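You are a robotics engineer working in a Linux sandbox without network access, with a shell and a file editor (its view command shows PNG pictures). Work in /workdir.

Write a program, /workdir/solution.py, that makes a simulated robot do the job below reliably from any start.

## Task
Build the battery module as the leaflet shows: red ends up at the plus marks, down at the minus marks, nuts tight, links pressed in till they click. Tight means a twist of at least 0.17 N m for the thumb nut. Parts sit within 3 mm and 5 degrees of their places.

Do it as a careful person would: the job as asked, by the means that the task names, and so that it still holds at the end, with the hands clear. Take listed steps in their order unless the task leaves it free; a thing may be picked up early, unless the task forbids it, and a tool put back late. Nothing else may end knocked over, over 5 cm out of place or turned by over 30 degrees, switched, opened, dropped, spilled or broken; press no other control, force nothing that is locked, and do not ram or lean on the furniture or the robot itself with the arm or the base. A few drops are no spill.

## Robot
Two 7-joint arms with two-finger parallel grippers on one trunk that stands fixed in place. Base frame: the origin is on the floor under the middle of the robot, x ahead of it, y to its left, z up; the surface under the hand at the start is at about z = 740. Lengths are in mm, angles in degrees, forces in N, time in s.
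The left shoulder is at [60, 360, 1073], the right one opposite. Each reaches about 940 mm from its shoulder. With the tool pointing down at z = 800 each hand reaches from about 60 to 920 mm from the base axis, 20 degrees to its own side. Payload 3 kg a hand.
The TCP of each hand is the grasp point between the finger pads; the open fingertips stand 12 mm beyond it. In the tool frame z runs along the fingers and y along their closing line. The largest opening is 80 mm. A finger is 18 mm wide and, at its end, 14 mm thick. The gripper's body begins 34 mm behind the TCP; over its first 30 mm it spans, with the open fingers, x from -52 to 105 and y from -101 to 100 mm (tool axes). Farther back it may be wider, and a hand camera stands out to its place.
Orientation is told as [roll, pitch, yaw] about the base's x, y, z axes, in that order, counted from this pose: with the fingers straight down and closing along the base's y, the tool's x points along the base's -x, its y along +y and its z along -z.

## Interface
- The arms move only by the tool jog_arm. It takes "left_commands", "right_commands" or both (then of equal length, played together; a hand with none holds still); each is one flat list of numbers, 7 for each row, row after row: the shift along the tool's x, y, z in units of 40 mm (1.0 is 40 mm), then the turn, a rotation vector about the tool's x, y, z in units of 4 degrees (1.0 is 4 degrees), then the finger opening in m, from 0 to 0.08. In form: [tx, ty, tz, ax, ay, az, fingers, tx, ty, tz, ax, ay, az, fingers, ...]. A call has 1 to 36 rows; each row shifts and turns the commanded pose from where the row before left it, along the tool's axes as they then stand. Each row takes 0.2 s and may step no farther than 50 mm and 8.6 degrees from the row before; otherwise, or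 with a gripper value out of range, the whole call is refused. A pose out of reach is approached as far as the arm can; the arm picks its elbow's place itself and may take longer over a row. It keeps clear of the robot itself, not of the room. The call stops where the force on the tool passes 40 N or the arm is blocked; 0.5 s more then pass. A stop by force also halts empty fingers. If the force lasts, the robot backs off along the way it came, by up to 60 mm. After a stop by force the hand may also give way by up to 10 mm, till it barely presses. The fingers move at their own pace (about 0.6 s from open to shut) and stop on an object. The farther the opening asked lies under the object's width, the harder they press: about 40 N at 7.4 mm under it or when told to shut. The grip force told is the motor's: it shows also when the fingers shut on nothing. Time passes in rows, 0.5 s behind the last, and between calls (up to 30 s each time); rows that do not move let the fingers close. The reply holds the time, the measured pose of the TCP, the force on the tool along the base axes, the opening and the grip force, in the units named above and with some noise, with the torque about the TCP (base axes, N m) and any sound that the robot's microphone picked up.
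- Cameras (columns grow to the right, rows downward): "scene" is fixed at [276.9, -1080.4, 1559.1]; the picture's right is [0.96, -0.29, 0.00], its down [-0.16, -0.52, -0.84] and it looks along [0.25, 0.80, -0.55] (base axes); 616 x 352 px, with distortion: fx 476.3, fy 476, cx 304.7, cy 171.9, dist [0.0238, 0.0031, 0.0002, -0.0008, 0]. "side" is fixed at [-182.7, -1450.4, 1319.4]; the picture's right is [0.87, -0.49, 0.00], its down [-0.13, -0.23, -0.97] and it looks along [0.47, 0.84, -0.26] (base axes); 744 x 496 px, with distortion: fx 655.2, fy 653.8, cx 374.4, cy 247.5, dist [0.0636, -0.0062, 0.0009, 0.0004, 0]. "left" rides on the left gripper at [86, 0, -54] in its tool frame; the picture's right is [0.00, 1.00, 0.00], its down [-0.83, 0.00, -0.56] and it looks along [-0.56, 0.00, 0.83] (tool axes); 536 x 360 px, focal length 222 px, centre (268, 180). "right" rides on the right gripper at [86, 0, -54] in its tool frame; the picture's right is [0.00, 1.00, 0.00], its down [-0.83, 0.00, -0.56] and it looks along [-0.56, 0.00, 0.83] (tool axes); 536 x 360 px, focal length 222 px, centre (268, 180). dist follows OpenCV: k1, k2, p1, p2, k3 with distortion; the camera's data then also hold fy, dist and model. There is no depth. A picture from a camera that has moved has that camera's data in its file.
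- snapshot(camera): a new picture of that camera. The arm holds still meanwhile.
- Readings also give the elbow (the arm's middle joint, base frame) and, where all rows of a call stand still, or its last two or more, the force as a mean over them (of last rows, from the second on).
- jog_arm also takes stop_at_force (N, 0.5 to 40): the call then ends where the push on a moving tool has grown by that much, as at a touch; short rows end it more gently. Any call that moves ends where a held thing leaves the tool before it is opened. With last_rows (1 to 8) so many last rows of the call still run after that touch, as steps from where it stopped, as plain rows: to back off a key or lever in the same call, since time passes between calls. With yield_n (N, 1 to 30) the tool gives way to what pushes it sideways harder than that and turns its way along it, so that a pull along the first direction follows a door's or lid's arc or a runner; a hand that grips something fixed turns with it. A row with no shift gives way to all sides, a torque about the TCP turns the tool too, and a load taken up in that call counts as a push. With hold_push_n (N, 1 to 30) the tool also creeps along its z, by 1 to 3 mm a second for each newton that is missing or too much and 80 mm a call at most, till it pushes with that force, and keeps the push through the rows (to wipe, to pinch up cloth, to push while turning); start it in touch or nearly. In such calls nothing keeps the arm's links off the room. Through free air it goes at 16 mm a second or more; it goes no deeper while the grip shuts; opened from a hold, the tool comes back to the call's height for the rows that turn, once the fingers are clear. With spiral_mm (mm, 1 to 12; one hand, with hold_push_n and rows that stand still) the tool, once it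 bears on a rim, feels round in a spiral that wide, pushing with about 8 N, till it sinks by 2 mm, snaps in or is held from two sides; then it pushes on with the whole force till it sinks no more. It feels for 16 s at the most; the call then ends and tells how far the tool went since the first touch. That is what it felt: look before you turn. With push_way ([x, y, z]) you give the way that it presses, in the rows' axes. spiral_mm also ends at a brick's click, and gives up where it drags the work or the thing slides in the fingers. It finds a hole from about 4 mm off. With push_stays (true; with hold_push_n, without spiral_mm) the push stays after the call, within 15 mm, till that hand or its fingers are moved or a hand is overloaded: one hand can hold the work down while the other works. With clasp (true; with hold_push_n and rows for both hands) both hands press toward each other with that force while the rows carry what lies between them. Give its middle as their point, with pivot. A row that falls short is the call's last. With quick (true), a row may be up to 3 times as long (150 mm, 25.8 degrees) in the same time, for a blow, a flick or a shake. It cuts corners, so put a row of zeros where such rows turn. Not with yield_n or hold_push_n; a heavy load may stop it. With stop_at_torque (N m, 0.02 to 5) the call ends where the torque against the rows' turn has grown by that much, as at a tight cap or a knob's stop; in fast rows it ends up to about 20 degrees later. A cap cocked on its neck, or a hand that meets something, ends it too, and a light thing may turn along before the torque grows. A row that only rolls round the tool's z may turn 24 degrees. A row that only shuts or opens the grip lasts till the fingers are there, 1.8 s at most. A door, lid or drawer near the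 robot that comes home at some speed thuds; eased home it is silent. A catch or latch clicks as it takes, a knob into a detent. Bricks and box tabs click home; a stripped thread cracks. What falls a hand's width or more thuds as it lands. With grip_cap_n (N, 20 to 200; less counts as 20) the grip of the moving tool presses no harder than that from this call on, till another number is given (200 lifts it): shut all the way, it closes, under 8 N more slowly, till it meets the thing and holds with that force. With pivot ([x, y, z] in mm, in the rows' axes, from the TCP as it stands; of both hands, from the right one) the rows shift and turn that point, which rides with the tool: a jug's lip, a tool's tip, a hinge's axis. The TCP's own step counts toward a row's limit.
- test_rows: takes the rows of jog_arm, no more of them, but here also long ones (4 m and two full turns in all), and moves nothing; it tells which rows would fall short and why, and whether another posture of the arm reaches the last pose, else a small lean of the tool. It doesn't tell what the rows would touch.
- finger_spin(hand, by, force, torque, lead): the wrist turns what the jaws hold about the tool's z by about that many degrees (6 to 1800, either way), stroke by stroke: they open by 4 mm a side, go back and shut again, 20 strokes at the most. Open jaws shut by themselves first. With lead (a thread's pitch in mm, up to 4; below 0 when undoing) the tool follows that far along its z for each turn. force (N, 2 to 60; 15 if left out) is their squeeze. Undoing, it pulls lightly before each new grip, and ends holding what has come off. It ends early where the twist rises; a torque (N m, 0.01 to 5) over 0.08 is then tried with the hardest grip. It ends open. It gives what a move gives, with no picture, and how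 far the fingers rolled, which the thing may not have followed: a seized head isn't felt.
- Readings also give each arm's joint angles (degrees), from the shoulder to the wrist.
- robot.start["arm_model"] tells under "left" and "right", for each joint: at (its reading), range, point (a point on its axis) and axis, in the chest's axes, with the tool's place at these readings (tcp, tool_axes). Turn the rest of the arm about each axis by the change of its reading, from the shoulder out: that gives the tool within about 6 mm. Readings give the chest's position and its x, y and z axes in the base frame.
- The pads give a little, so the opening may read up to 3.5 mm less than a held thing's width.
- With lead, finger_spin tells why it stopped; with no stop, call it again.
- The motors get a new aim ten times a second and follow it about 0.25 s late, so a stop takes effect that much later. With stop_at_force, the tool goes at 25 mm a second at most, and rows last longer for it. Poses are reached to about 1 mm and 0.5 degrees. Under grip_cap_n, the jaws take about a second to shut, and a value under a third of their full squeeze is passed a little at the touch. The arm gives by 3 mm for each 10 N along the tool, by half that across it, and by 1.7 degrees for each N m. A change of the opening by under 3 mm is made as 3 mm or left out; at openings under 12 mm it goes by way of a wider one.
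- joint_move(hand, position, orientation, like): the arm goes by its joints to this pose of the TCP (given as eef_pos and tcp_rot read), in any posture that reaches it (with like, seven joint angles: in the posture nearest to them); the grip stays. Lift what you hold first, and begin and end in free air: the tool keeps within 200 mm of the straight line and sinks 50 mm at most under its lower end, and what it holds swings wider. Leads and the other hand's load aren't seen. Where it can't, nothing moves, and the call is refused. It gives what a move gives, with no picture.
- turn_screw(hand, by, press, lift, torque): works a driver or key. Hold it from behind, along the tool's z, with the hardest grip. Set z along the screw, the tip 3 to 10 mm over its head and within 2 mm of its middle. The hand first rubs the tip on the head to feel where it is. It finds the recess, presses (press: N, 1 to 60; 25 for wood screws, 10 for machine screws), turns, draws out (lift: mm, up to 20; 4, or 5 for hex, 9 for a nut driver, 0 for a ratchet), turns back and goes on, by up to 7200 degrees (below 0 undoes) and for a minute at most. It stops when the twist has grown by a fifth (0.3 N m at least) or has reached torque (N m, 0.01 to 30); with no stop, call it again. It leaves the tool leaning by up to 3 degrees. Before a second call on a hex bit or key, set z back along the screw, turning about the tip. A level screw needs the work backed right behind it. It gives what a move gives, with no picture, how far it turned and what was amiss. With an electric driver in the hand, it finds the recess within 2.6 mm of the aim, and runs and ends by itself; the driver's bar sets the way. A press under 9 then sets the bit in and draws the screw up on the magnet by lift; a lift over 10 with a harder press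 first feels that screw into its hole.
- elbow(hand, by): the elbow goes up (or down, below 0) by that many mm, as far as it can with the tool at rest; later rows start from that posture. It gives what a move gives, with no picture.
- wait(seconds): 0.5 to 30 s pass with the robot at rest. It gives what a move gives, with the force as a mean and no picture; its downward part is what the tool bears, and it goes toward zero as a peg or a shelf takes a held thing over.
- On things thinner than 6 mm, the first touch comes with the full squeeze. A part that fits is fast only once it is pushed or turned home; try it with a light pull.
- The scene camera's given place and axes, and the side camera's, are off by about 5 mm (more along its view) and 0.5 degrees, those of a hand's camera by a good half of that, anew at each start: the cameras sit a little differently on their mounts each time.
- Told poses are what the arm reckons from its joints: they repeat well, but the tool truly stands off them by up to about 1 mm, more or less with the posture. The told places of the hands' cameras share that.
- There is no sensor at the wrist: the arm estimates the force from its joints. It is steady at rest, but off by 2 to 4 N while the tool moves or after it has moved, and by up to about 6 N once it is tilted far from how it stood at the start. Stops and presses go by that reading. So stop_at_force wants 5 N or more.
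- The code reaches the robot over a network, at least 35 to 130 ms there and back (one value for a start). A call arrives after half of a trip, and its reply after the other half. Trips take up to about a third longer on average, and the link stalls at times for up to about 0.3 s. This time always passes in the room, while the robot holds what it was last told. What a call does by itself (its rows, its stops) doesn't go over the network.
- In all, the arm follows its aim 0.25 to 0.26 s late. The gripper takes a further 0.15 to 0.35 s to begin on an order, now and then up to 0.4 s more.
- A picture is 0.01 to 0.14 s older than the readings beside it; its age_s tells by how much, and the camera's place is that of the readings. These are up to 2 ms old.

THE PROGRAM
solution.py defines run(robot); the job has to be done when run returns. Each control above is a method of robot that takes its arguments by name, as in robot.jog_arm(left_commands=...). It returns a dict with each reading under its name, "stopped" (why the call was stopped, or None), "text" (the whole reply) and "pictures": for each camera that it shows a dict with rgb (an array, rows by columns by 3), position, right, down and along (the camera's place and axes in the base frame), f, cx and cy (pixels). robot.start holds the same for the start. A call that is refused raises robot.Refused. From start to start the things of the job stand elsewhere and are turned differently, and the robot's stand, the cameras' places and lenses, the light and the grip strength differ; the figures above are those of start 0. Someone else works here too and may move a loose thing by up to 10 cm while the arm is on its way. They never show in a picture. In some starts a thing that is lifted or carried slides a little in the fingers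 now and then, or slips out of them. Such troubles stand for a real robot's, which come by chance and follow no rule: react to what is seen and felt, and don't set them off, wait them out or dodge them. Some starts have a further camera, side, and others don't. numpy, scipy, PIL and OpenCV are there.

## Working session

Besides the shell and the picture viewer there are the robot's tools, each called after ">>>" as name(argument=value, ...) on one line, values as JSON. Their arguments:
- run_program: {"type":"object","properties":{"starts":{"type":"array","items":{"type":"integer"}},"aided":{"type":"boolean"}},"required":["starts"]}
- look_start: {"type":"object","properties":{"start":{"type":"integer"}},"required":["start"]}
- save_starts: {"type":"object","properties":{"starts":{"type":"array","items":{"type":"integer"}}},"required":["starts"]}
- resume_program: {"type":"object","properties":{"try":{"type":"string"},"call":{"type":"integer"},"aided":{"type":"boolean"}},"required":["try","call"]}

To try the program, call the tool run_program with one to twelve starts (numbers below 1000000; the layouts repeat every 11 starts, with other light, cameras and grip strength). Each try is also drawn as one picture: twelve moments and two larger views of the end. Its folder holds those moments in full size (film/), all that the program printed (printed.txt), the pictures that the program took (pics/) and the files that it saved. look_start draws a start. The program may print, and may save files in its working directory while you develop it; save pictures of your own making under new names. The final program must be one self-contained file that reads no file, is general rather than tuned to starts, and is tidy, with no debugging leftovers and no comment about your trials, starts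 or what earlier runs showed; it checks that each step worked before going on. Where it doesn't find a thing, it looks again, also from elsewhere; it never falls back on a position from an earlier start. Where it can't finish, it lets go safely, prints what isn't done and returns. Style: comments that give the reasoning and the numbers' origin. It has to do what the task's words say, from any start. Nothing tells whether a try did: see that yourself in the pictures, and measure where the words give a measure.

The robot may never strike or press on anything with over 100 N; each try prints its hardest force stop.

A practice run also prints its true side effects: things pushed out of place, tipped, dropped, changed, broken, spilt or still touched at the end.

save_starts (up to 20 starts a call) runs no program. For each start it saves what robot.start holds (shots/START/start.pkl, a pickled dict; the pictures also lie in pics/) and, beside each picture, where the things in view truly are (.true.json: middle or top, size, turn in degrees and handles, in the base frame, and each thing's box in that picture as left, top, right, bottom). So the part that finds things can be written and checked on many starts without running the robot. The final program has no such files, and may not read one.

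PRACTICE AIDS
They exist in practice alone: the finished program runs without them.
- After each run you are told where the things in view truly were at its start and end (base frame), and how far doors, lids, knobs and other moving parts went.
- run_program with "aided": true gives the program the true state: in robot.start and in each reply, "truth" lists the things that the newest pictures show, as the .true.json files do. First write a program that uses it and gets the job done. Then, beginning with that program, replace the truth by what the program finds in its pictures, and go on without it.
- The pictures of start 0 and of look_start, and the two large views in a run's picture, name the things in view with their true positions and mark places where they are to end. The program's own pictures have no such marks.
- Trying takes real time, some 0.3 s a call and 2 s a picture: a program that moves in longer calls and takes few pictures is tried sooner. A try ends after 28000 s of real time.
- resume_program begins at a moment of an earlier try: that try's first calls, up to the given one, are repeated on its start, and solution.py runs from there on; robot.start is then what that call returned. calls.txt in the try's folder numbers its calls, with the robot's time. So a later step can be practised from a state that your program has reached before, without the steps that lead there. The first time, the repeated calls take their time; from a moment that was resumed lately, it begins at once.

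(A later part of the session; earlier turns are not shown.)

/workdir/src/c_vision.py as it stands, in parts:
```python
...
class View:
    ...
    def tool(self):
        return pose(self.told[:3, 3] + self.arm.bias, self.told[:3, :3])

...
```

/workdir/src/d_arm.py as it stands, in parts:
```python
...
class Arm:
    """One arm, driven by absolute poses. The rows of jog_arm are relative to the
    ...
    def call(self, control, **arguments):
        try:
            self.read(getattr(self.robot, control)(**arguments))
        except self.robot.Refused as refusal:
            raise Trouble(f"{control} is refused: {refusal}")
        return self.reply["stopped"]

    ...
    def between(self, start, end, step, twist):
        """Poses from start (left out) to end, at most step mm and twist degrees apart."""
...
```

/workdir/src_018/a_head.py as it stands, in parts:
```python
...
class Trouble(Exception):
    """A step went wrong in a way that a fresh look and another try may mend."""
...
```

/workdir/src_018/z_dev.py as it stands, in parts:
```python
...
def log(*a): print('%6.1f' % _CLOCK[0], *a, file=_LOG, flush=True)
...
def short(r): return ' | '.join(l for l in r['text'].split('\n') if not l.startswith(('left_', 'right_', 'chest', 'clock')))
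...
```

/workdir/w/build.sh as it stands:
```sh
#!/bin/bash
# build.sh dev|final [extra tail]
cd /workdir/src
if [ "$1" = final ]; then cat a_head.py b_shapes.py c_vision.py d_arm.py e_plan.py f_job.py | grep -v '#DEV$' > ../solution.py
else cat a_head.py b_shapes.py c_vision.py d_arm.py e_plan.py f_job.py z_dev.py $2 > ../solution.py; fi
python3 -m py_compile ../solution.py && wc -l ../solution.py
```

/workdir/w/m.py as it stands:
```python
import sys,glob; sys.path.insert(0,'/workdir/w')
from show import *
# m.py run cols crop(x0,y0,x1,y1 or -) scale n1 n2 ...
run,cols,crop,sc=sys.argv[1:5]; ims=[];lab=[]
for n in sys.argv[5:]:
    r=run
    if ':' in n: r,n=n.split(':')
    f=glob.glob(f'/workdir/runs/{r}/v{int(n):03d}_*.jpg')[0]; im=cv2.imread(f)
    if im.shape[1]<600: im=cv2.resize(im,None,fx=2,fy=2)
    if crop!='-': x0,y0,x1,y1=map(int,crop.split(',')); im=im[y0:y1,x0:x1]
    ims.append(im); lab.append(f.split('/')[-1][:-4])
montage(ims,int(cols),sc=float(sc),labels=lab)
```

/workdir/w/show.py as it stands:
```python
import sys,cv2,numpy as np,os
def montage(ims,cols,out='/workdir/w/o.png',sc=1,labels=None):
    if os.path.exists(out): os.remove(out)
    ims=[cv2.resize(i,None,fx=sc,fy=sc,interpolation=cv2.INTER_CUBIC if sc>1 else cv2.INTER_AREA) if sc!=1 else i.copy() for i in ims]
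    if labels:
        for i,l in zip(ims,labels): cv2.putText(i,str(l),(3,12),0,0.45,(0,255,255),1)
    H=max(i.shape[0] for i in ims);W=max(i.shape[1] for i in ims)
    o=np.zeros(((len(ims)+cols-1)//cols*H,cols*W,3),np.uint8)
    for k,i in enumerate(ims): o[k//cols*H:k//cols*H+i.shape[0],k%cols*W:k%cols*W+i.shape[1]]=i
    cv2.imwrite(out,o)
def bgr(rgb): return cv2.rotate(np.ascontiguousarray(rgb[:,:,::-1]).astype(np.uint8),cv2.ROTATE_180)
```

View /workdir/runs/022_start30/film.png

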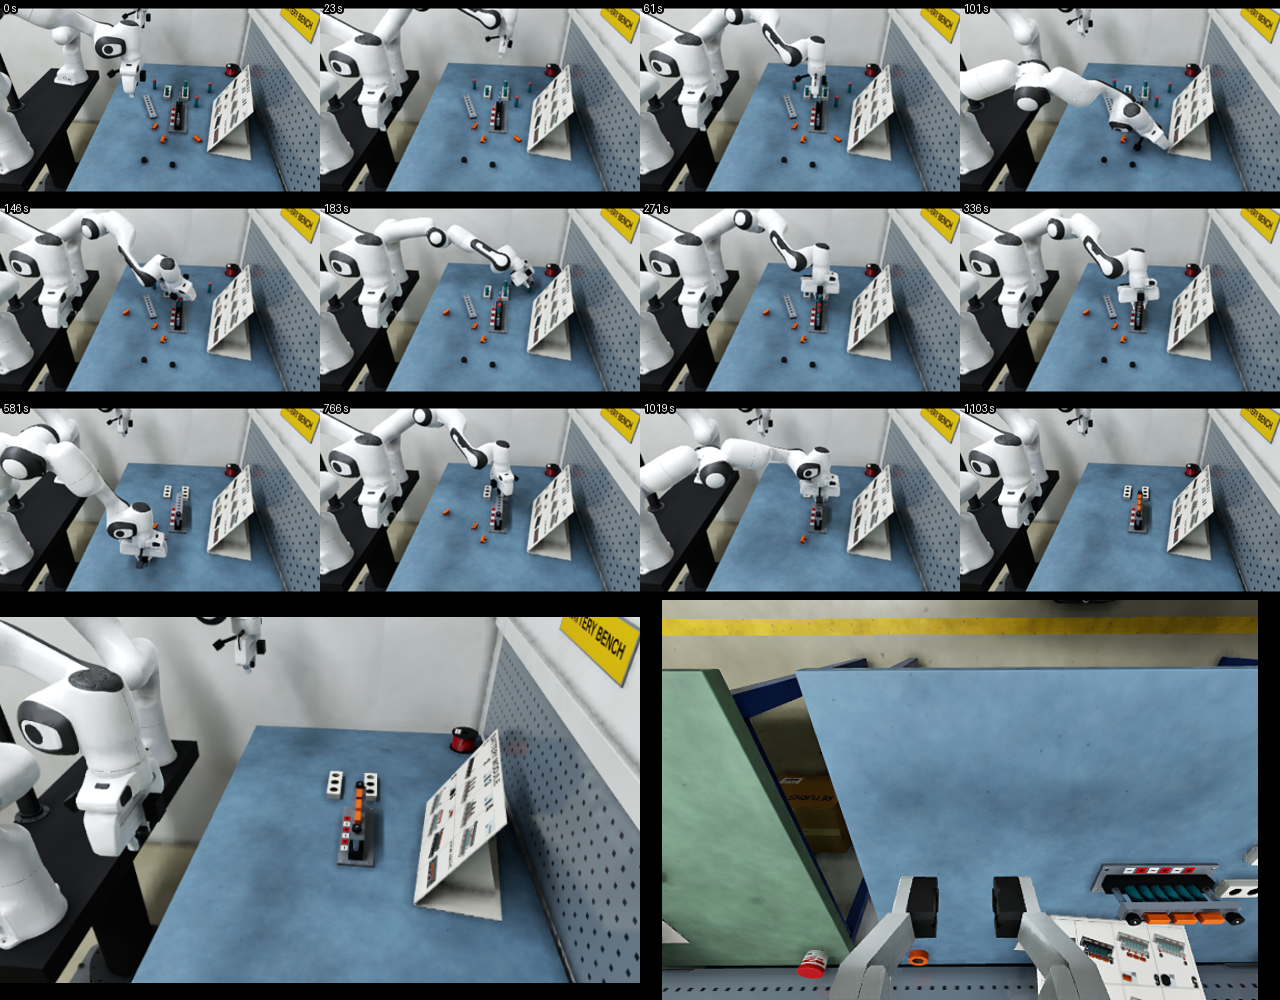

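```bash
cd /workdir && sed -n '/ 287.8 TROUBLE/,/ 520/p' runs/022_start25/log.txt | grep -v "cand\|elbow" | cut -c1-190 | head -120
```

```text
 287.8 TROUBLE the cell slipped out of the fingers
 291.5     go l [ 400.6  430.3 1049.2] [ 0. -0.  0.] miss [ 0.6  0.3 -0.8  0.1 -0.2  0.1] w 0.0 F [-0.  1. -0.] j [-4, 59, -8]   
 292.6     TEXT joint_move 
 295.3     go r [ 539.8 -330.1 1000. ] [-0. 10.  0.] miss [-0.2 -0.1 -0.  -0.1 -0.1  0. ] w 80.0 F [-2.  1. -0.] j [1, 62, 3]   
 298.8     go r [ 759.7 -330.7  980.2] [-0. 10.  0.] miss [-0.3 -0.7  0.2 -0.1 -0.1  0. ] w 80.0 F [-1.  1. -1.] j [-3, 78, 4]   
 301.8     go r [659.7 -90.  980.7] [-0. 10.  0.] miss [-0.3 -0.   0.7 -0.2 -0.1  0. ] w 80.0 F [-1.  0. -0.] j [-2, 71, 25]   
 306.2     go r [ 401.3 -429.8 1050.1] [0. 0. 0.] miss [ 1.3  0.2  0.1 -0.   0.2  0.1] w 80.0 F [-1.  1. -1.] j [-4, 60, -9]   
 307.9     TEXT joint_move 
 310.5     go l [ 539.4  329.5 1000.6] [-0. 10.  0.] miss [-0.6 -0.5  0.6 -0.2 -0.4  0. ] w 80.0 F [-2. -0. -1.] j [1, 62, 3]   
 313.5     go l [759.4 330.  980.2] [-0. 10.  0.] miss [-0.6 -0.   0.2 -0.2  0.   0. ] w 80.0 F [-1. -0. -0.] j [-3, 78, 4]   
 316.7     go l [659.5  89.7 981.1] [-0. 10. -0.] miss [-0.5 -0.3  1.1 -0.2  0.  -0.1] w 80.0 F [-0.  1.  0.] j [-2, 71, 25]   
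 316.7   found holder [770.4  -0.  740. ] tilt 0.0 yaw 90.0
 316.7   found leaflet [936.7   5.9 739. ] tilt 90.2 yaw 13.6
 316.7   found rack [799.4 235.6 739.7] tilt 0.6 yaw 89.9
 316.7   found rack [690.  234.5 740.1] tilt 0.3 yaw -90.1
 316.7   found cell [770.4  65.  789. ] tilt 0.0 yaw 90.0
 316.7   found cell [770.4  13.  789. ] tilt 0.0 yaw 90.0
 316.7   found cell [770.4 -39.  789. ] tilt 0.0 yaw 90.0
 316.7   found top frame [557.   83.3 747.3] tilt 0.1 yaw 77.0
 316.7   found cell [800.3 276.9 780.2] tilt 179.9 yaw -55.6
 316.7   found cell [726.1 170.2 750.5] tilt 90.3 yaw 147.9
 316.7   found cell [690.2 192.7 780. ] tilt 179.9 yaw -145.3
 316.7   found link [670.1 -56.1 747.5] tilt 92.8 yaw -178.5
 316.7   found link [ 753.4 -160.2  747.8] tilt 92.8 yaw -153.2
 316.7   found link [ 673.1 -134.1  747.6] tilt 93.3 yaw 39.0
 316.7   found thumb nut [ 757.2 -267.9  748.2] tilt 0.1 yaw 72.5
 316.7   found thumb nut [ 574.6 -153.4  748.2] tilt 0.5 yaw 58.6
 316.7 MARK call 212
 316.7   move left cell pick [741.4 194.8 756.8] lean 24 yaw 58 open 31.0 -> table [734.9 374.9 756.8] lean 24 yaw -60
 331.9     go l [741.2 194.9 839.9] [ 0. 24. 58.] miss [-0.2  0.1 -0.1  0.1  0.3  0.1] w 80.0 F [ 0. -0. -0.] j [20, 64, 56]   
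 333.6     go l [741.3 194.6 802.2] [ 0. 24. 58.] miss [-0.1 -0.2  0.3  0.   0.1  0.1] w 31.4 F [ 0. -1.  3.] j [20, 61, 55]   
 333.6   close#38 cell q 0.88 [725.9 170.  750.5] tilt 90.0 yaw 147.8 moved [-0.2 -0.2 -0. ]
 333.6 TROUBLE no sure grasp is found for the cell
 367.8     go l [ 400.2  430.2 1049.2] [-0. -0. -0.] miss [ 0.2  0.2 -0.8 -0.1 -0.4 -0.1] w 31.4 F [-0. -0. -1.] j [-1, 59, -11]   
 368.6     TEXT joint_move 
 371.1     go r [ 540.6 -330.3 1000.7] [ 0. 10. -0.] miss [ 0.6 -0.3  0.7  0.   0.  -0.1] w 80.0 F [-1.  1. -2.] j [1, 62, 3]   
 374.1     go r [ 760.2 -330.2  981.3] [ 0. 10. -0.] miss [ 0.2 -0.2  1.3 -0.  -0.1 -0.2] w 80.0 F [-0.  1. -1.] j [-4, 78, 4]   
 377.2     go r [659.3 -90.3 980.5] [-0. 10.  0.] miss [-0.7 -0.3  0.5 -0.1 -0.2  0.1] w 80.0 F [-2.  1. -1.] j [-2, 70, 25]   
 380.9     go r [ 399.3 -430.3 1048.8] [ 0. -0.  0.] miss [-0.7 -0.3 -1.2  0.2 -0.4  0.1] w 80.0 F [-1.  2. -0.] j [-4, 59, -9]   
 381.8     TEXT joint_move 
 384.4     go l [539.5 328.9 999.6] [ 0. 10. -0.] miss [-0.5 -1.1 -0.4  0.   0.  -0.1] w 79.6 F [-0.  0.  0.] j [1, 62, 3]   
 387.4     go l [759.5 329.5 979.8] [ 0. 10. -0.] miss [-0.5 -0.5 -0.2  0.   0.  -0.1] w 79.6 F [-3.  1.  0.] j [-3, 78, 4]   
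 390.5     go l [659.8  89.9 980.1] [ 0. 10. -0.] miss [-0.2 -0.1  0.1  0.   0.  -0.1] w 79.6 F [-1. -0.  0.] j [-2, 71, 25]   
 390.5   found holder [770.4  -0.  740. ] tilt 0.0 yaw 90.0
 390.5   found leaflet [936.7   5.9 739. ] tilt 90.2 yaw 13.6
 390.5   found rack [799.3 235.  739.9] tilt 0.3 yaw 90.0
 390.5   found rack [689.8 234.4 739.9] tilt 0.3 yaw 89.9
 390.5   found cell [770.4  65.  789. ] tilt 0.0 yaw 90.0
 390.5   found cell [770.4  13.  789. ] tilt 0.0 yaw 90.0
 390.5   found cell [770.4 -39.  789. ] tilt 0.0 yaw 90.0
 390.5   found top frame [557.1  83.4 747.3] tilt 0.0 yaw 77.0
 390.5   found cell [800.3 277.  779.9] tilt 179.7 yaw 160.4
 390.5   found cell [726.1 170.3 750.3] tilt 90.0 yaw 147.8
 390.5   found cell [690.3 192.8 779.9] tilt 179.8 yaw -148.6
 390.5   found link [670.1 -56.4 747.6] tilt 92.8 yaw -178.5
 390.5   found link [ 753.6 -160.1  747.8] tilt 93.1 yaw -152.9
 390.5   found link [ 673.2 -134.3  747.7] tilt 93.1 yaw 38.5
 390.5   found thumb nut [ 757.4 -267.9  748.3] tilt 0.1 yaw 23.8
 390.5   found thumb nut [ 574.7 -153.3  748.3] tilt 0.2 yaw 28.4
 390.5 MARK call 241
 390.5   move left cell pick [741.6 194.9 756.3] lean 18 yaw 58 open 31.0 -> table [760.4 371.  756.5] lean 18 yaw -90
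 407.1     go l [742.1 194.7 840.5] [ 0. 18. 58.] miss [ 0.6 -0.2  0.5 -0.2  0.1  0.2] w 79.6 F [ 0. -1.  0.] j [16, 59, 59]   
 408.6     go l [740.9 194.8 801.1] [ 0. 18. 58.] miss [-0.6 -0.1 -0.3 -0.1  0.1  0.1] w 31.0 F [-1. -0. -1.] j [16, 56, 58]   
 408.6   close#45 cell q 0.84 [726.4 170.6 750.5] tilt 90.0 yaw 148.0 moved [0.3 0.2 0.1]
 409.8     go l [740.9 194.9 801.1] [ 0. 18. 58.] miss [-0.8 -0.3 -0.4 -0.1  0.1 -0.1] w 31.0 F [-1. -0. -1.] j [16, 56, 58]   
 411.4     go l [742.  195.9 776.2] [ 0. 18. 58.] miss [ 0.3  0.7 -0.3 -0.2  0.1 -0.1] w 31.0 F [-2. -0.  1.] j [16, 55, 57] {'stop_at_force': 10}  
 412.8     go l [742.  195.3 756.6] [ 0. 18. 58.] miss [ 0.3  0.1  0.1  0.4  0.1 -0.1] w 31.0 F [-1.  0.  2.] j [16, 54, 57] {'stop_at_force': 10}  
 414.0     go l [742.  195.3 756.5] [ 0. 18. 58.] miss [ 0.1  0.1 -0.1  0.2  0.  -0.1] w 19.9 F [-1. -0.  2.] j [16, 54, 57]   
 420.9     go l [759.8 371.2 796.6] [  0.  18. -90.] miss [-0.6  0.4  0.1  0.1 -0.3  0.4] w 19.9 F [-1. -1.  0.] j [-34, 50, -65]   
 420.9   load#46 cell share 0.93 shift(tool) [0.04 0.3  1.24] turn [-0.13  0.69  0.29]
 423.0     go l [759.8 369.8 764.4] [  0.  18. -90.] miss [-0.6 -1.  -0.1  0.1 -0.2 -0.1] w 19.9 F [-0. -1. -0.] j [-35, 48, -64] {'stop_at_force': 10}  
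 424.6     go l [760.3 370.6 756.3] [ -0.  18. -90.] miss [-0.1 -0.2  0.8  0.1  0.3 -0.1] w 19.9 F [-2. -2. -1.] j [-35, 48, -65] {'stop_at_force': 6}  
 426.2     go l [760.3 370.4 755.3] [ -0.  18. -90.] miss [-0.  -0.3 -0.6  0.1  0.1 -0.1] w 29.1 F [-2. -2. -1.] j [-35, 48, -65]   
 427.3     go l [760.3 370.8 776. ] [ -0.  18. -90.] miss [-0.   0.1  0.1  0.1  0.1 -0.1] w 29.1 F [-0. -1.  1.] j [-34, 49, -65]   
 428.3     go l [760.3 370.7 800.5] [ -0.  18. -90.] miss [-0.  -0.  -0.5  0.  -0.   0. ] w 29.1 F [-0. -2. -1.] j [-34, 51, -66]   
 428.3 MARK call 258
 428.3   move left cell pick [760.4 429.  757.2] lean 33 yaw -90 open 37.0 -> table [720.4 393.3 804. ] lean 57 yaw -90
 432.9     go l [760.  429.3 802. ] [ -0. -33. -90.] miss [-0.4  0.3 -0.3 -0.   0.1  0.1] w 37.0 F [-0.  1.  0.] j [-1, 55, -106]   
 432.9   close#47 cell q 0.41 [765.9 400.  750.5] tilt 90.0 yaw 178.8 moved [ 5.5 -0.   0. ]
 432.9 TROUBLE the cell is not where it was
 440.7     go l [ 400.   430.8 1049.5] [-0. -0. -0.] miss [ 0.   0.8 -0.5 -0.2 -0.3 -0.1] w 37.0 F [-1. -0.  0.] j [6, 60, -17]   
 441.8     TEXT joint_move 
 444.3     go l [540.1 330.3 999.7] [ 0. 10.  0.] miss [ 0.1  0.3 -0.3  0.3 -0.1  0.2] w 80.0 F [-2.  0. -1.] j [1, 62, 3]   
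 447.1     go l [759.6 330.  979.2] [ 0. 10. -0.] miss [-0.4 -0.  -0.8  0.2  0.1 -0.1] w 80.0 F [-1. -0.  0.] j [-4, 78, 4]   
 450.3     go l [660.4  90.7 980.6] [-0. 10.  0.] miss [ 0.4  0.7  0.6 -0.2 -0.1  0.1] w 80.0 F [-1.  1.  1.] j [-2, 71, 25]   
 453.9     go l [ 399.8  430.6 1050. ] [-0.  0. -0.] miss [-0.2  0.6 -0.  -0.4  0.  -0.1] w 80.0 F [ 1. -2.  0.] j [-3, 60, -10]   
 454.8     TEXT joint_move 
 457.3     go r [ 540.4 -329.3 1000.1] [ 0. 10. -0.] miss [ 0.4  0.7  0.1  0.1  0.2 -0.1] w 80.0 F [-2.  1. -0.] j [1, 62, 3]   
 460.3     go r [ 760.  -330.   979.3] [ 0. 10. -0.] miss [-0.  -0.  -0.7  0.1  0.2 -0.1] w 80.0 F [-1.  2. -1.] j [-3, 78, 4]   
 463.5     go r [660.1 -90.3 980. ] [ 0. 10.  0.] miss [ 0.1 -0.3 -0.  -0.   0.1  0.2] w 80.0 F [-2.  1. -0.] j [-2, 71, 25]   
 463.5   found holder [770.4  -0.  740. ] tilt 0.0 yaw 90.0
 463.5   found leaflet [936.7   5.9 739. ] tilt 90.2 yaw 13.6
 463.5   found rack [799.6 235.1 739.5] tilt 0.2 yaw -90.1
 463.5   found rack [690.2 234.6 739.6] tilt 0.6 yaw 89.9
 463.5   found cell [770.4  65.  789. ] tilt 0.0 yaw 90.0
 463.5   found cell [770.4  13.  789. ] tilt 0.0 yaw 90.0
 463.5   found cell [770.4 -39.  789. ] tilt 0.0 yaw 90.0
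 463.5   found top frame [557.   83.3 747.3] tilt 0.0 yaw -103.0
 463.5   found cell [800.5 276.9 780. ] tilt 179.9 yaw 155.9
 463.5   found cell [766.2 401.  750.5] tilt 90.1 yaw -0.7
 463.5   found cell [690.2 192.8 779.9] tilt 179.5 yaw -145.1
 463.5   found link [ 753.7 -160.1  747.7] tilt 93.1 yaw -152.1
 463.5   found link [670.6 -56.2 747.4] tilt 93.1 yaw -177.8
 463.5   found link [ 673.1 -134.2  747.7] tilt 93.3 yaw 39.0
 463.5   found thumb nut [ 757.2 -268.1  748.2] tilt 0.7 yaw 95.5
 463.5   found thumb nut [ 574.6 -153.4  748.3] tilt 0.1 yaw 97.0
 463.5 MARK call 286
 477.0     go r [ 399.3 -429.5 1049.8] [0. 0. 0.] miss [-0.7  0.5 -0.2  0.1  0.   0.1] w 80.0 F [-2.  0. -1.] j [-3, 60, -10]   
 477.9     TEXT joint_move 
 477.9   move left cell pick [766.6 432.3 757.1] lean 30 yaw 89 open 37.0 -> table [720.4 406.6 806.3] lean 60 yaw -90
 483.1     go l [767.8 433.6 802.8] [ 0. 30. 89.] miss [ 1.2  1.3  0.6  0.2  0.1 -0. ] w 37.2 F [-0.  1.  1.] j [34, 62, 57]   
 483.1   close#54 cell q 0.86 [765.9 400.4 750.5] tilt 90.0 yaw -1.3 moved [-0.4 -0.6 -0. ]
 484.2     go l [767.2 432.5 803.6] [-0. 30. 89.] miss [ 0.6  0.8  1.5  0.2 -0.1  0. ] w 37.2 F [0. 2. 1.] j [34, 62, 57]   
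 485.8     go l [766.7 432.5 777.8] [-0. 30. 89.] miss [ 0.1  0.8  0.7  0.2 -0.1 -0.1] w 37.2 F [0. 2. 3.] j [35, 60, 56] {'stop_at_force': 10}  
 487.4     go l [767. 432. 757.] [-0. 30. 89.] miss [ 0.4  0.3 -0.1  0.2 -0.1  0. ] w 37.2 F [-0. -1.  2.] j [35, 59, 55] {'stop_at_force': 10}  
 488.8     go l [767. 432. 757.] [-0. 30. 89.] miss [ 0.2  0.2 -0.1 -0.4 -0.   0. ] w 20.1 F [ 0. -1.  2.] j [35, 60, 55]   
 495.5     go l [720.  406.3 846.9] [ -0. -60. -90.] miss [-0.4 -0.2  0.2 -0.4  0.2  0.1] w 20.1 F [ 0. -0. -0.] j [26, 67, -122]   
 495.5   load#55 cell share 0.88 shift(tool) [0.36 0.33 0.12] turn [-0.23 -0.3   0.32]
 497.6     go l [720.5 406.9 814.6] [  0. -60. -90.] miss [ 0.1  0.4 -0.1 -0.  -0.3  0. ] w 20.1 F [-3. -1.  2.] j [24, 65, -124] {'stop_at_force': 10}  
 499.2     go l [720.6 406.6 807.2] [  0. -60. -90.] miss [ 0.2  0.1  1.5 -0.  -0.2  0. ] w 20.1 F [-1.  0.  5.] j [24, 65, -124] {'stop_at_force': 6}  
```

```bash
cd /workdir && python3 w/m.py 022_start25 2 - 0.6 38 45 47 54 && sed -n 350,392p src/c_vision.py
```

```text
        better = results.max(1) > scores
        frames[better] = trials.reshape(-1, 24, 4, 4)[np.arange(len(frames)), results.argmax(1)][better]
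        scores = np.maximum(scores, results.max(1))
    order = np.argsort(-scores)
    return frames[order], scores[order]


def peaks(shape, views, frames, freedom, count):
    """Of many rough poses, up to `count` that differ and match well, the best first."""
    def neighbours(frame, others):  # one patch must not crowd out all the others
        return np.sum(size(np.reshape(others, (-1, 4, 4))[:, :3, 3] - frame[:3, 3]) < max(30, shape.lever / 4))

    if not len(frames):
        return []
    chosen, distinct = [], []
    for frame in frames[np.argsort(-agreement(shape, views, frames))]:
        if len(chosen) < 4 * count and neighbours(frame, chosen) < max(4, 32 / count):
            chosen.append(frame)
    for frame, score in zip(*climb(shape, views, np.array(chosen), freedom)):
        if score > 0.2 and len(distinct) < count and neighbours(frame, distinct) < 3:
            distinct += [frame] * all(apart(shape, frame, other) > 9 for other in distinct)
    return sorted(((overlap(shape, views, frame), frame) for frame in distinct), key=first, reverse=True)


def judge(shape, views, frame, freedom):
    """The refined pose, after its quality: the mean of how its area and its edges match,
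    less a malus for reaching into the table."""
    reaches = (20, 12, 6, 3, 2) if shape is LEAFLET else (6, 4, 2, 2)
    share, frame = refine(shape, views, frame, max(5, shape.lever / 10) * freedom, reaches)
    area, sunk = overlap(shape, views, frame), TABLE - carry(frame, shape.corners)[:, 2].min()
    return min((area + share) / 2, 1.5 * area) - 0.04 * max(sunk - 1.5, 0), frame


def best_pose(shape, views, rough, spread=3):
    """The pose of a part near a rough one, after its quality. The ways of resting differ
    little in outline, so each gets a search of its own, and the rarer ones must match better.
    A poor match means that the part leans on something or stands on it."""
    best = (0.0, rough)
    for axes, height, rarity in shape.rests:
        places = np.c_[rough[:2, 3] + spread * RANDOM.normal(size=(300, 2)), np.full(300, TABLE + height)]
        frames = pose(places, turn(RANDOM.uniform(0, 360, (300, 1)) * EZ) @ axes)
        for area, frame in peaks(shape, views, frames, SLIDING, 3)[:2]:
            if area > best[0] - 0.25:
```

View /workdir/w/o.png

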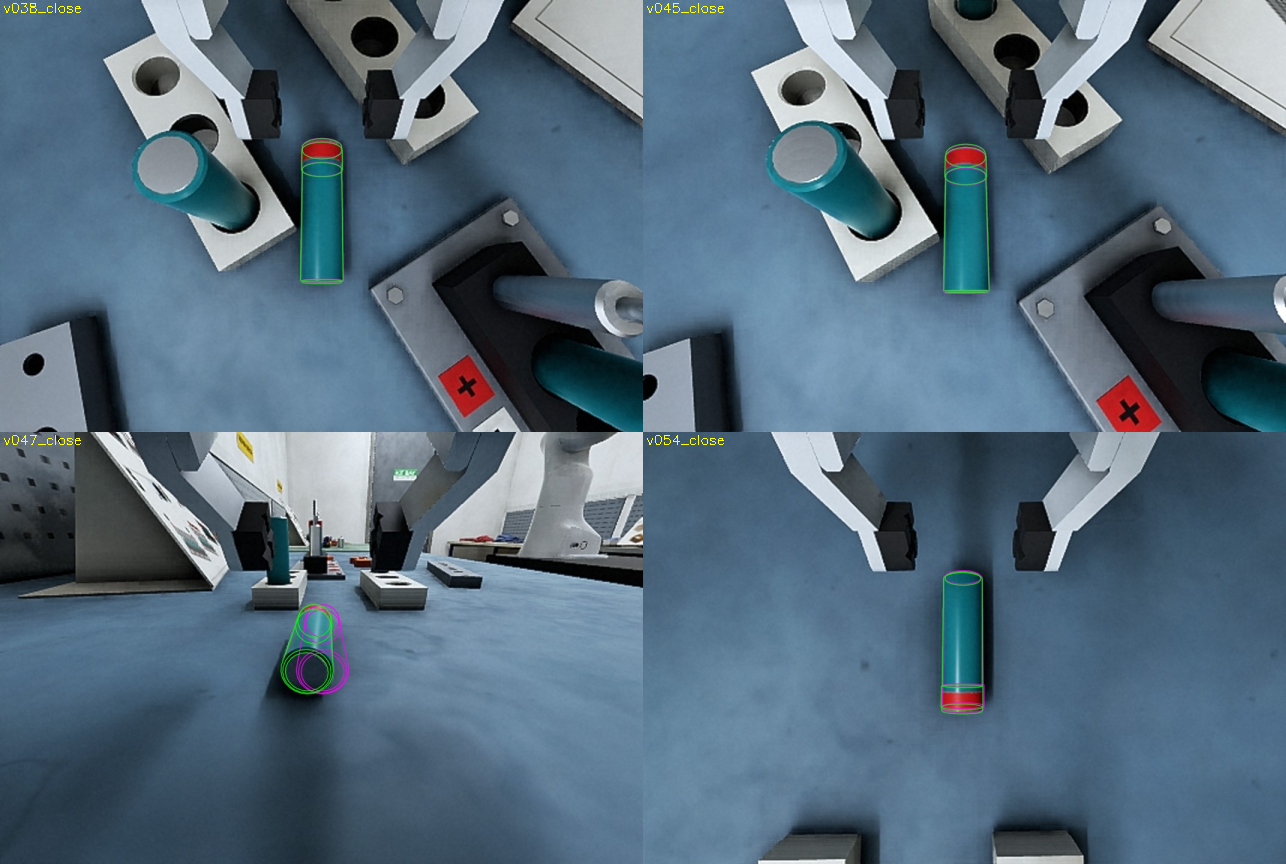

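```bash
cd /workdir && cat w/rnd.py && cat w/drop.py && cat w/t3.py && sed -n 392,440p src/c_vision.py
```

```text
import sys; ARGS=sys.argv[1:]; sys.argv=['x','a','b']
exec(open('/workdir/w/dry.py').read().split("if __name__")[0])
def layout(seed):
    g=np.random.default_rng(seed); job=Job(R()); job.park=lambda but=None:0
    h=np.array([g.choice([670,720,770]),g.choice([-100,-50,0,50]),TABLE],float)
    job.holder=Thing(holder_shape(),pose(h,turn(90*EZ)))
    job.scenery=[Thing(RACK,pose(h+[x,235,0],turn(90*EZ))) for x in (-80,30)]
    def gap(t,others):
        a=t.cloud(); a=a[a[:,2]<TABLE+45][:,:2]; 
        b=np.vstack([carry(o.pose,np.vstack([p.skin(5)[:,:3] for p in o.shape.solids if p.colour!='table'])) for o in others]); b=b[b[:,2]<TABLE+75]
        return cKDTree(b[:,:2]).query(a)[0].min()
    while True:
        t=Thing(LEAFLET,pose(h+[g.uniform(108,178),g.uniform(-105,55),0],turn(g.uniform(-14,14)*EZ)@ON_SIDE))
        if gap(Thing(LEAFLET,t.pose),job.things())>5: job.scenery.insert(0,t); break
    for x,y in ((-80,193),(30,193),(30,277)): job.loose.append(Thing(CELL,pose(h+[x,y,40],INVERTED)))
    for sh,n,c,r in ((FRAME,1,(-110,0),200),(CELL,3,(-40,190),230),(LINK,3,(-60,-130),180),(NUT,2,(-50,-255),180)):
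        for _ in range(n):
            while True:
                d=g.uniform(-r,r,2)
                if size(d)>r: continue
                ax,z,_=sh.rests[1 if sh is LINK and g.random()<.1 else 0]
                t=Thing(sh,pose(h+[*(d+c),z],turn(g.uniform(0,360)*EZ)@ax))
                loc=carry(np.linalg.inv(job.scenery[0].pose),t.cloud())
                if ((loc[:,0]>-12)&(abs(loc[:,2])<222)).any() or np.hypot(*t.place[:2])>990 or t.cloud()[:,0].min()<330: continue
                if gap(t,job.things())>12: job.loose.append(t); break
    job.list_goals(np.array([0,1,0,1,0,1],bool))
    return job
def solve(job,out):
    n=0
    while job.goals:
        goal=job.goals[0]
        for _ in range(12):
            part,move=job.choose(goal); a=move.arm; place=move.target@move.grasp; n+=1
            for o in job.arms:
                if o is not a: o.aim=route(o,o.home,40,job.cloud())[-1]
            route(a,raised(move.pick,45),move.opening,job.cloud()); a.aim=move.pick
            if move.width:
                a.part,a.grasp=part,move.grasp; route(a,raised(place,40),move.width,job.cloud(part))
            else: out.append('drag '+part.shape.name)
            if move.skew: out.append('skew %d'%move.skew)
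            a.aim=raised(place,45); a.part=None; part.pose=settled(part.shape,move.target)
            if move.seats: job.loose.remove(part); job.built.append(part); break
        else: raise Trouble('12 moves')
        job.goals.pop(0)
    return n
if __name__=='__main__':
  for seed in (range(int(ARGS[0]),int(ARGS[1])) if ARGS[-1]!='l' else map(int,ARGS[:-1])):
    job=layout(seed); t=time.time(); out=[]
    try: n=solve(job,out); print(seed,'ok',n,out,'%.0fs'%(time.time()-t),flush=True)
    except Trouble as e:
        g=job.goals[0]
        print(seed,'FAIL',g.name,e,out,job.holder.place[:2],[(p.place-job.holder.place)[:2].round().tolist() for p in job.loose if p.shape is g.shape],'%.0fs'%(time.time()-t),flush=True)
exec(open('/workdir/w/off.py').read())
exec('def solve'+open('/workdir/w/rnd.py').read().split('def solve')[1].split("if __name__")[0])
import os,copy
def staged(s):
    """states before each goal, from the planner itself"""
    f=f'/workdir/w/staged{s}.pkl'
    if os.path.exists(f): return pickle.load(open(f,'rb'))
    job=load(s); out=[]; L=lambda T:[(t.shape.name,t.pose.copy()) for t in T]
    while job.goals:
        for _ in range(12):
            part,move=job.choose(job.goals[0])
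            out.append(dict(holder=job.holder.pose,scenery=L(job.scenery),built=L(job.built),loose=L(job.loose),part=job.loose.index(part),target=move.target,drag=not move.width))
            part.pose=move.target
            if move.seats: job.loose.remove(part); job.built.append(part); break
        job.goals.pop(0)
    pickle.dump(out,open(f,'wb')); return out
def case(seed):
    g=np.random.default_rng(seed); S=[st for st in staged(seed%11) if not st['drag']]; w=np.array([{'cell':2.,'link':1.}.get(t['loose'][t['part']][0],1.5)*(1 if t['target'][2,3]>785 else .4) for t in S]); st=S[g.choice(len(S),p=w/w.sum())]
    job=job_at(st); part=job.loose[st["part"]]; a,b=part.place.copy(),st['target'][:3,3]; sh=part.shape
    others=np.vstack([carry(o.pose,np.vstack([p.skin(4)[:,:3] for p in o.shape.solids if p.colour!='table'])) for o in job.things(part)])
    tree=cKDTree(others); leaf=[t for t in job.scenery if t.shape is LEAFLET][0]
    while True:
        xy=(a+(b-a)*g.random())[:2]+g.normal(size=2)*(25 if sh is FRAME else 50)
        ax,z,_=sh.rests[{CELL:3,FRAME:int(g.random()<.3),NUT:g.choice([0,2,1],p=[.5,.4,.1]),LINK:g.choice([0,1,2],p=[.6,.2,.2])}[sh]]
        loc=carry(np.linalg.inv(job.holder.pose),np.array([[*xy,0]]))[0]
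        part.pose=pose([*xy,TABLE+z+8.5*(abs(loc[0])<124 and abs(loc[1])<42)],turn(g.uniform(0,360)*EZ)@ax)
        c=part.cloud(); l=carry(np.linalg.inv(leaf.pose),c); h=carry(np.linalg.inv(job.holder.pose),c)
        if ((l[:,0]>0)&(abs(l[:,2])<212)).any() or ((abs(h[:,0])<111)&(abs(h[:,1])<18)).any(): continue
        if any(p.outside(carry(np.linalg.inv(o.pose),c)).min()<0 for o in job.things(part) if o is not leaf for p in o.shape.solids): continue
        if tree.query(c)[0].min()>0.4: return job,part
if __name__=='__main__':
  for seed in (range(int(ARGS[0]),int(ARGS[1])) if ARGS[-1]!='l' else map(int,ARGS[:-1])):
    job,part=case(seed); t=time.time(); out=[]; P=part.pose.copy(); nb=len(job.built)
    while job.goals[-1].shape is not part.shape: job.goals.pop()
    job.goals=job.goals
    tag='%s built %d at %s tilt %.0f'%(part.shape.name,nb,(part.place-job.holder.place).round(),angle(P[:3,2],EZ))
    try: n=solve(job,out); print(seed,'ok',tag,n,out,'%.0fs'%(time.time()-t),flush=True)
    except Trouble as e: print(seed,'FAIL',tag,job.goals[0].name,e,out,job.holder.place[:2],'%.0fs'%(time.time()-t),flush=True)
exec(open('/workdir/w/drop.py').read().split("if __name__=='__main__':\n  for seed")[0])
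ims=[]
for seed in map(int,ARGS):
    job,part=case(seed); im=topmap(job.things(),'%d x=%d y=%d'%(seed,*part.place[:2]),c=job.holder.place[:2]+[60,0],sc=1.6)
    ims.append(cv2.resize(im[100:600,100:900],None,fx=.8,fy=.8,interpolation=cv2.INTER_AREA)); cv2.putText(ims[-1],'%d x=%d y=%d'%(seed,*part.place[:2]),(10,390),0,.7,(0,0,255),2)
while len(ims)%2: ims.append(ims[0]*0)
cv2.imwrite('/workdir/w/o.png',np.vstack([np.hstack(ims[i:i+2]) for i in range(0,len(ims),2)]))
            if area > best[0] - 0.25:
                quality, frame = judge(shape, views, frame, SLIDING)
                best = max(best, (quality - rarity, frame), key=first)
    if best[0] < 0.7:
        frames = nudged(rough, RANDOM.normal(size=(500, 6)) * RANDOM.random((500, 1)) * np.repeat([6, 30], 3))
        for _, frame in peaks(shape, views, frames, ANYHOW, 3):
            quality, frame = judge(shape, views, frame, ANYHOW)
            best = max(best, (quality - 0.08, frame), key=first)
    if shape is FRAME:  # its row of holes also fits one pitch off
        for frame in best[1] @ pose([[26, 0, 0], [-26, 0, 0]]):
            best = max(best, judge(shape, views, frame, SLIDING), key=first)
    return best


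def settled(shape, frame, degrees=10):
    """The pose of rest on the table that lies within so many degrees of this one, or else this one."""
    up = frame[2, :3]  # in the part's axes
    for axes, height, _ in shape.rests:
        level = axes[2] if abs(axes[2, 2]) > 0.9 else np.r_[up[:2] / max(size(up[:2]), 0.01), axes[2, 2]]
        if abs(frame[2, 3] - TABLE - height) < 2.5 and angle(up, level) < degrees:
            return pose([*frame[:2, 3], TABLE + height], frame[:3, :3] @ turn(swing(level, up)))
    return frame


def renewed(shape, view, frame):
    """A part's pose from one close picture, after its quality. One picture tells height
    poorly, so what was known of the way it rests holds unless it matches clearly worse."""
    rest = settled(shape, frame, 6)
    kept = judge(shape, [view], rest, ANYHOW / 2 if rest is frame else SLIDING)
    other = best_pose(shape, [view], frame)
    alike = apart(shape, kept[1], other[1]) < 10
    return kept if kept[0] > other[0] - (0.12 if alike else 0.05) else other


def first(pair):
    return pair[0]


def apart(shape, a, b):
    """How far two poses differ, in mm, but for the shape's symmetry."""
    tilt = angle(a[:3, 2], b[:3, 2])
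    spin = 0 if shape in (CELL, NUT) else 90 - abs(90 - angle(a[:3, 0], b[:3, 0]))
    return np.linalg.norm(a[:3, 3] - b[:3, 3]) + shape.lever * np.radians(max(tilt, spin))


def find(shape, views, count=1, seats=()):
    """Up to `count` things of a shape. Those in the seats or at rest on the table are looked for
    first, and a middling match is taken only when two searches have shown no better one."""
    found, matches = [], [judge(shape, views, seat, SEATED) for seat in seats]
```

```bash
cd /workdir && export OMP_NUM_THREADS=1 OPENBLAS_NUM_THREADS=1 && cp -r src src_022 && (python3 w/rnd.py 0 60 > w/rndA.out 2>&1 &) ; (python3 w/rnd.py 60 120 > w/rndB.out 2>&1 &) ; sleep 5; echo started
```

```text
started
```

```bash
cd /workdir && cat > w/tail_drop.py <<'EOF'

# ==== DEV stress test: let go of the load in mid-carry, to exercise the recovery
LIMIT = 2500
_go = Arm.go
_G = [None]; _DROPS = [0]
_P = {'cell': 0.25, 'top frame': 0.5, 'thumb nut': 0.4, 'link': 0.2}
def _drop_go(self, *way, opening=None, step=45, twist=8, rest=0, **options):
    if _G[0] is None: _G[0] = np.random.default_rng(int(self.robot.start['pictures']['left']['rgb'].sum()))
    g = _G[0]
    if self.part and len(way) > 1 and not options and _DROPS[0] < 7 and g.random() < _P[self.part.shape.name]:
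        poses = []
        for start, end in zip((self.aim,) + way, way):
            poses += [start] * bool(poses) + self.between(start, end, step, twist)
        poses = poses[:36]
        if len(poses) > 6:
            k = int(g.integers(2, len(poses) - 3)); poses = poses[:k + 3]
            rows = self.rows(poses); r = rows[self.side + '_commands']
            for i in range(k, len(poses)): r[7 * i + 6] = min(0.08, (self.width + 14) / 1000)
            self.call('jog_arm', **rows); self.aim = self.tool; self.opening = self.width
            name, self.part = self.part.shape.name, None; _DROPS[0] += 1
            log('DROPPED', name, self.tool[:3, 3].round(), short(self.reply)[:150])
            raise Trouble(f'the {name} was let go for the test')
    return _go(self, *way, opening=opening, step=step, twist=twist, rest=rest, **options)
Arm.go = _drop_go
EOF
sleep 420; cat w/rndA.out w/rndB.out | grep -c ok; grep -h FAIL w/rnd[AB].out
```

```text
62
2 FAIL link 5-6 no link can be taken [] [770. -50.] [[78.0, -65.0]] 102s
91 FAIL cell 6 no cell can be taken [] [770. -50.] [[159.0, 137.0]] 7s
```

```bash
cd /workdir && w/build.sh dev ../w/tail_drop.py
```

```text
1797 ../solution.py
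```

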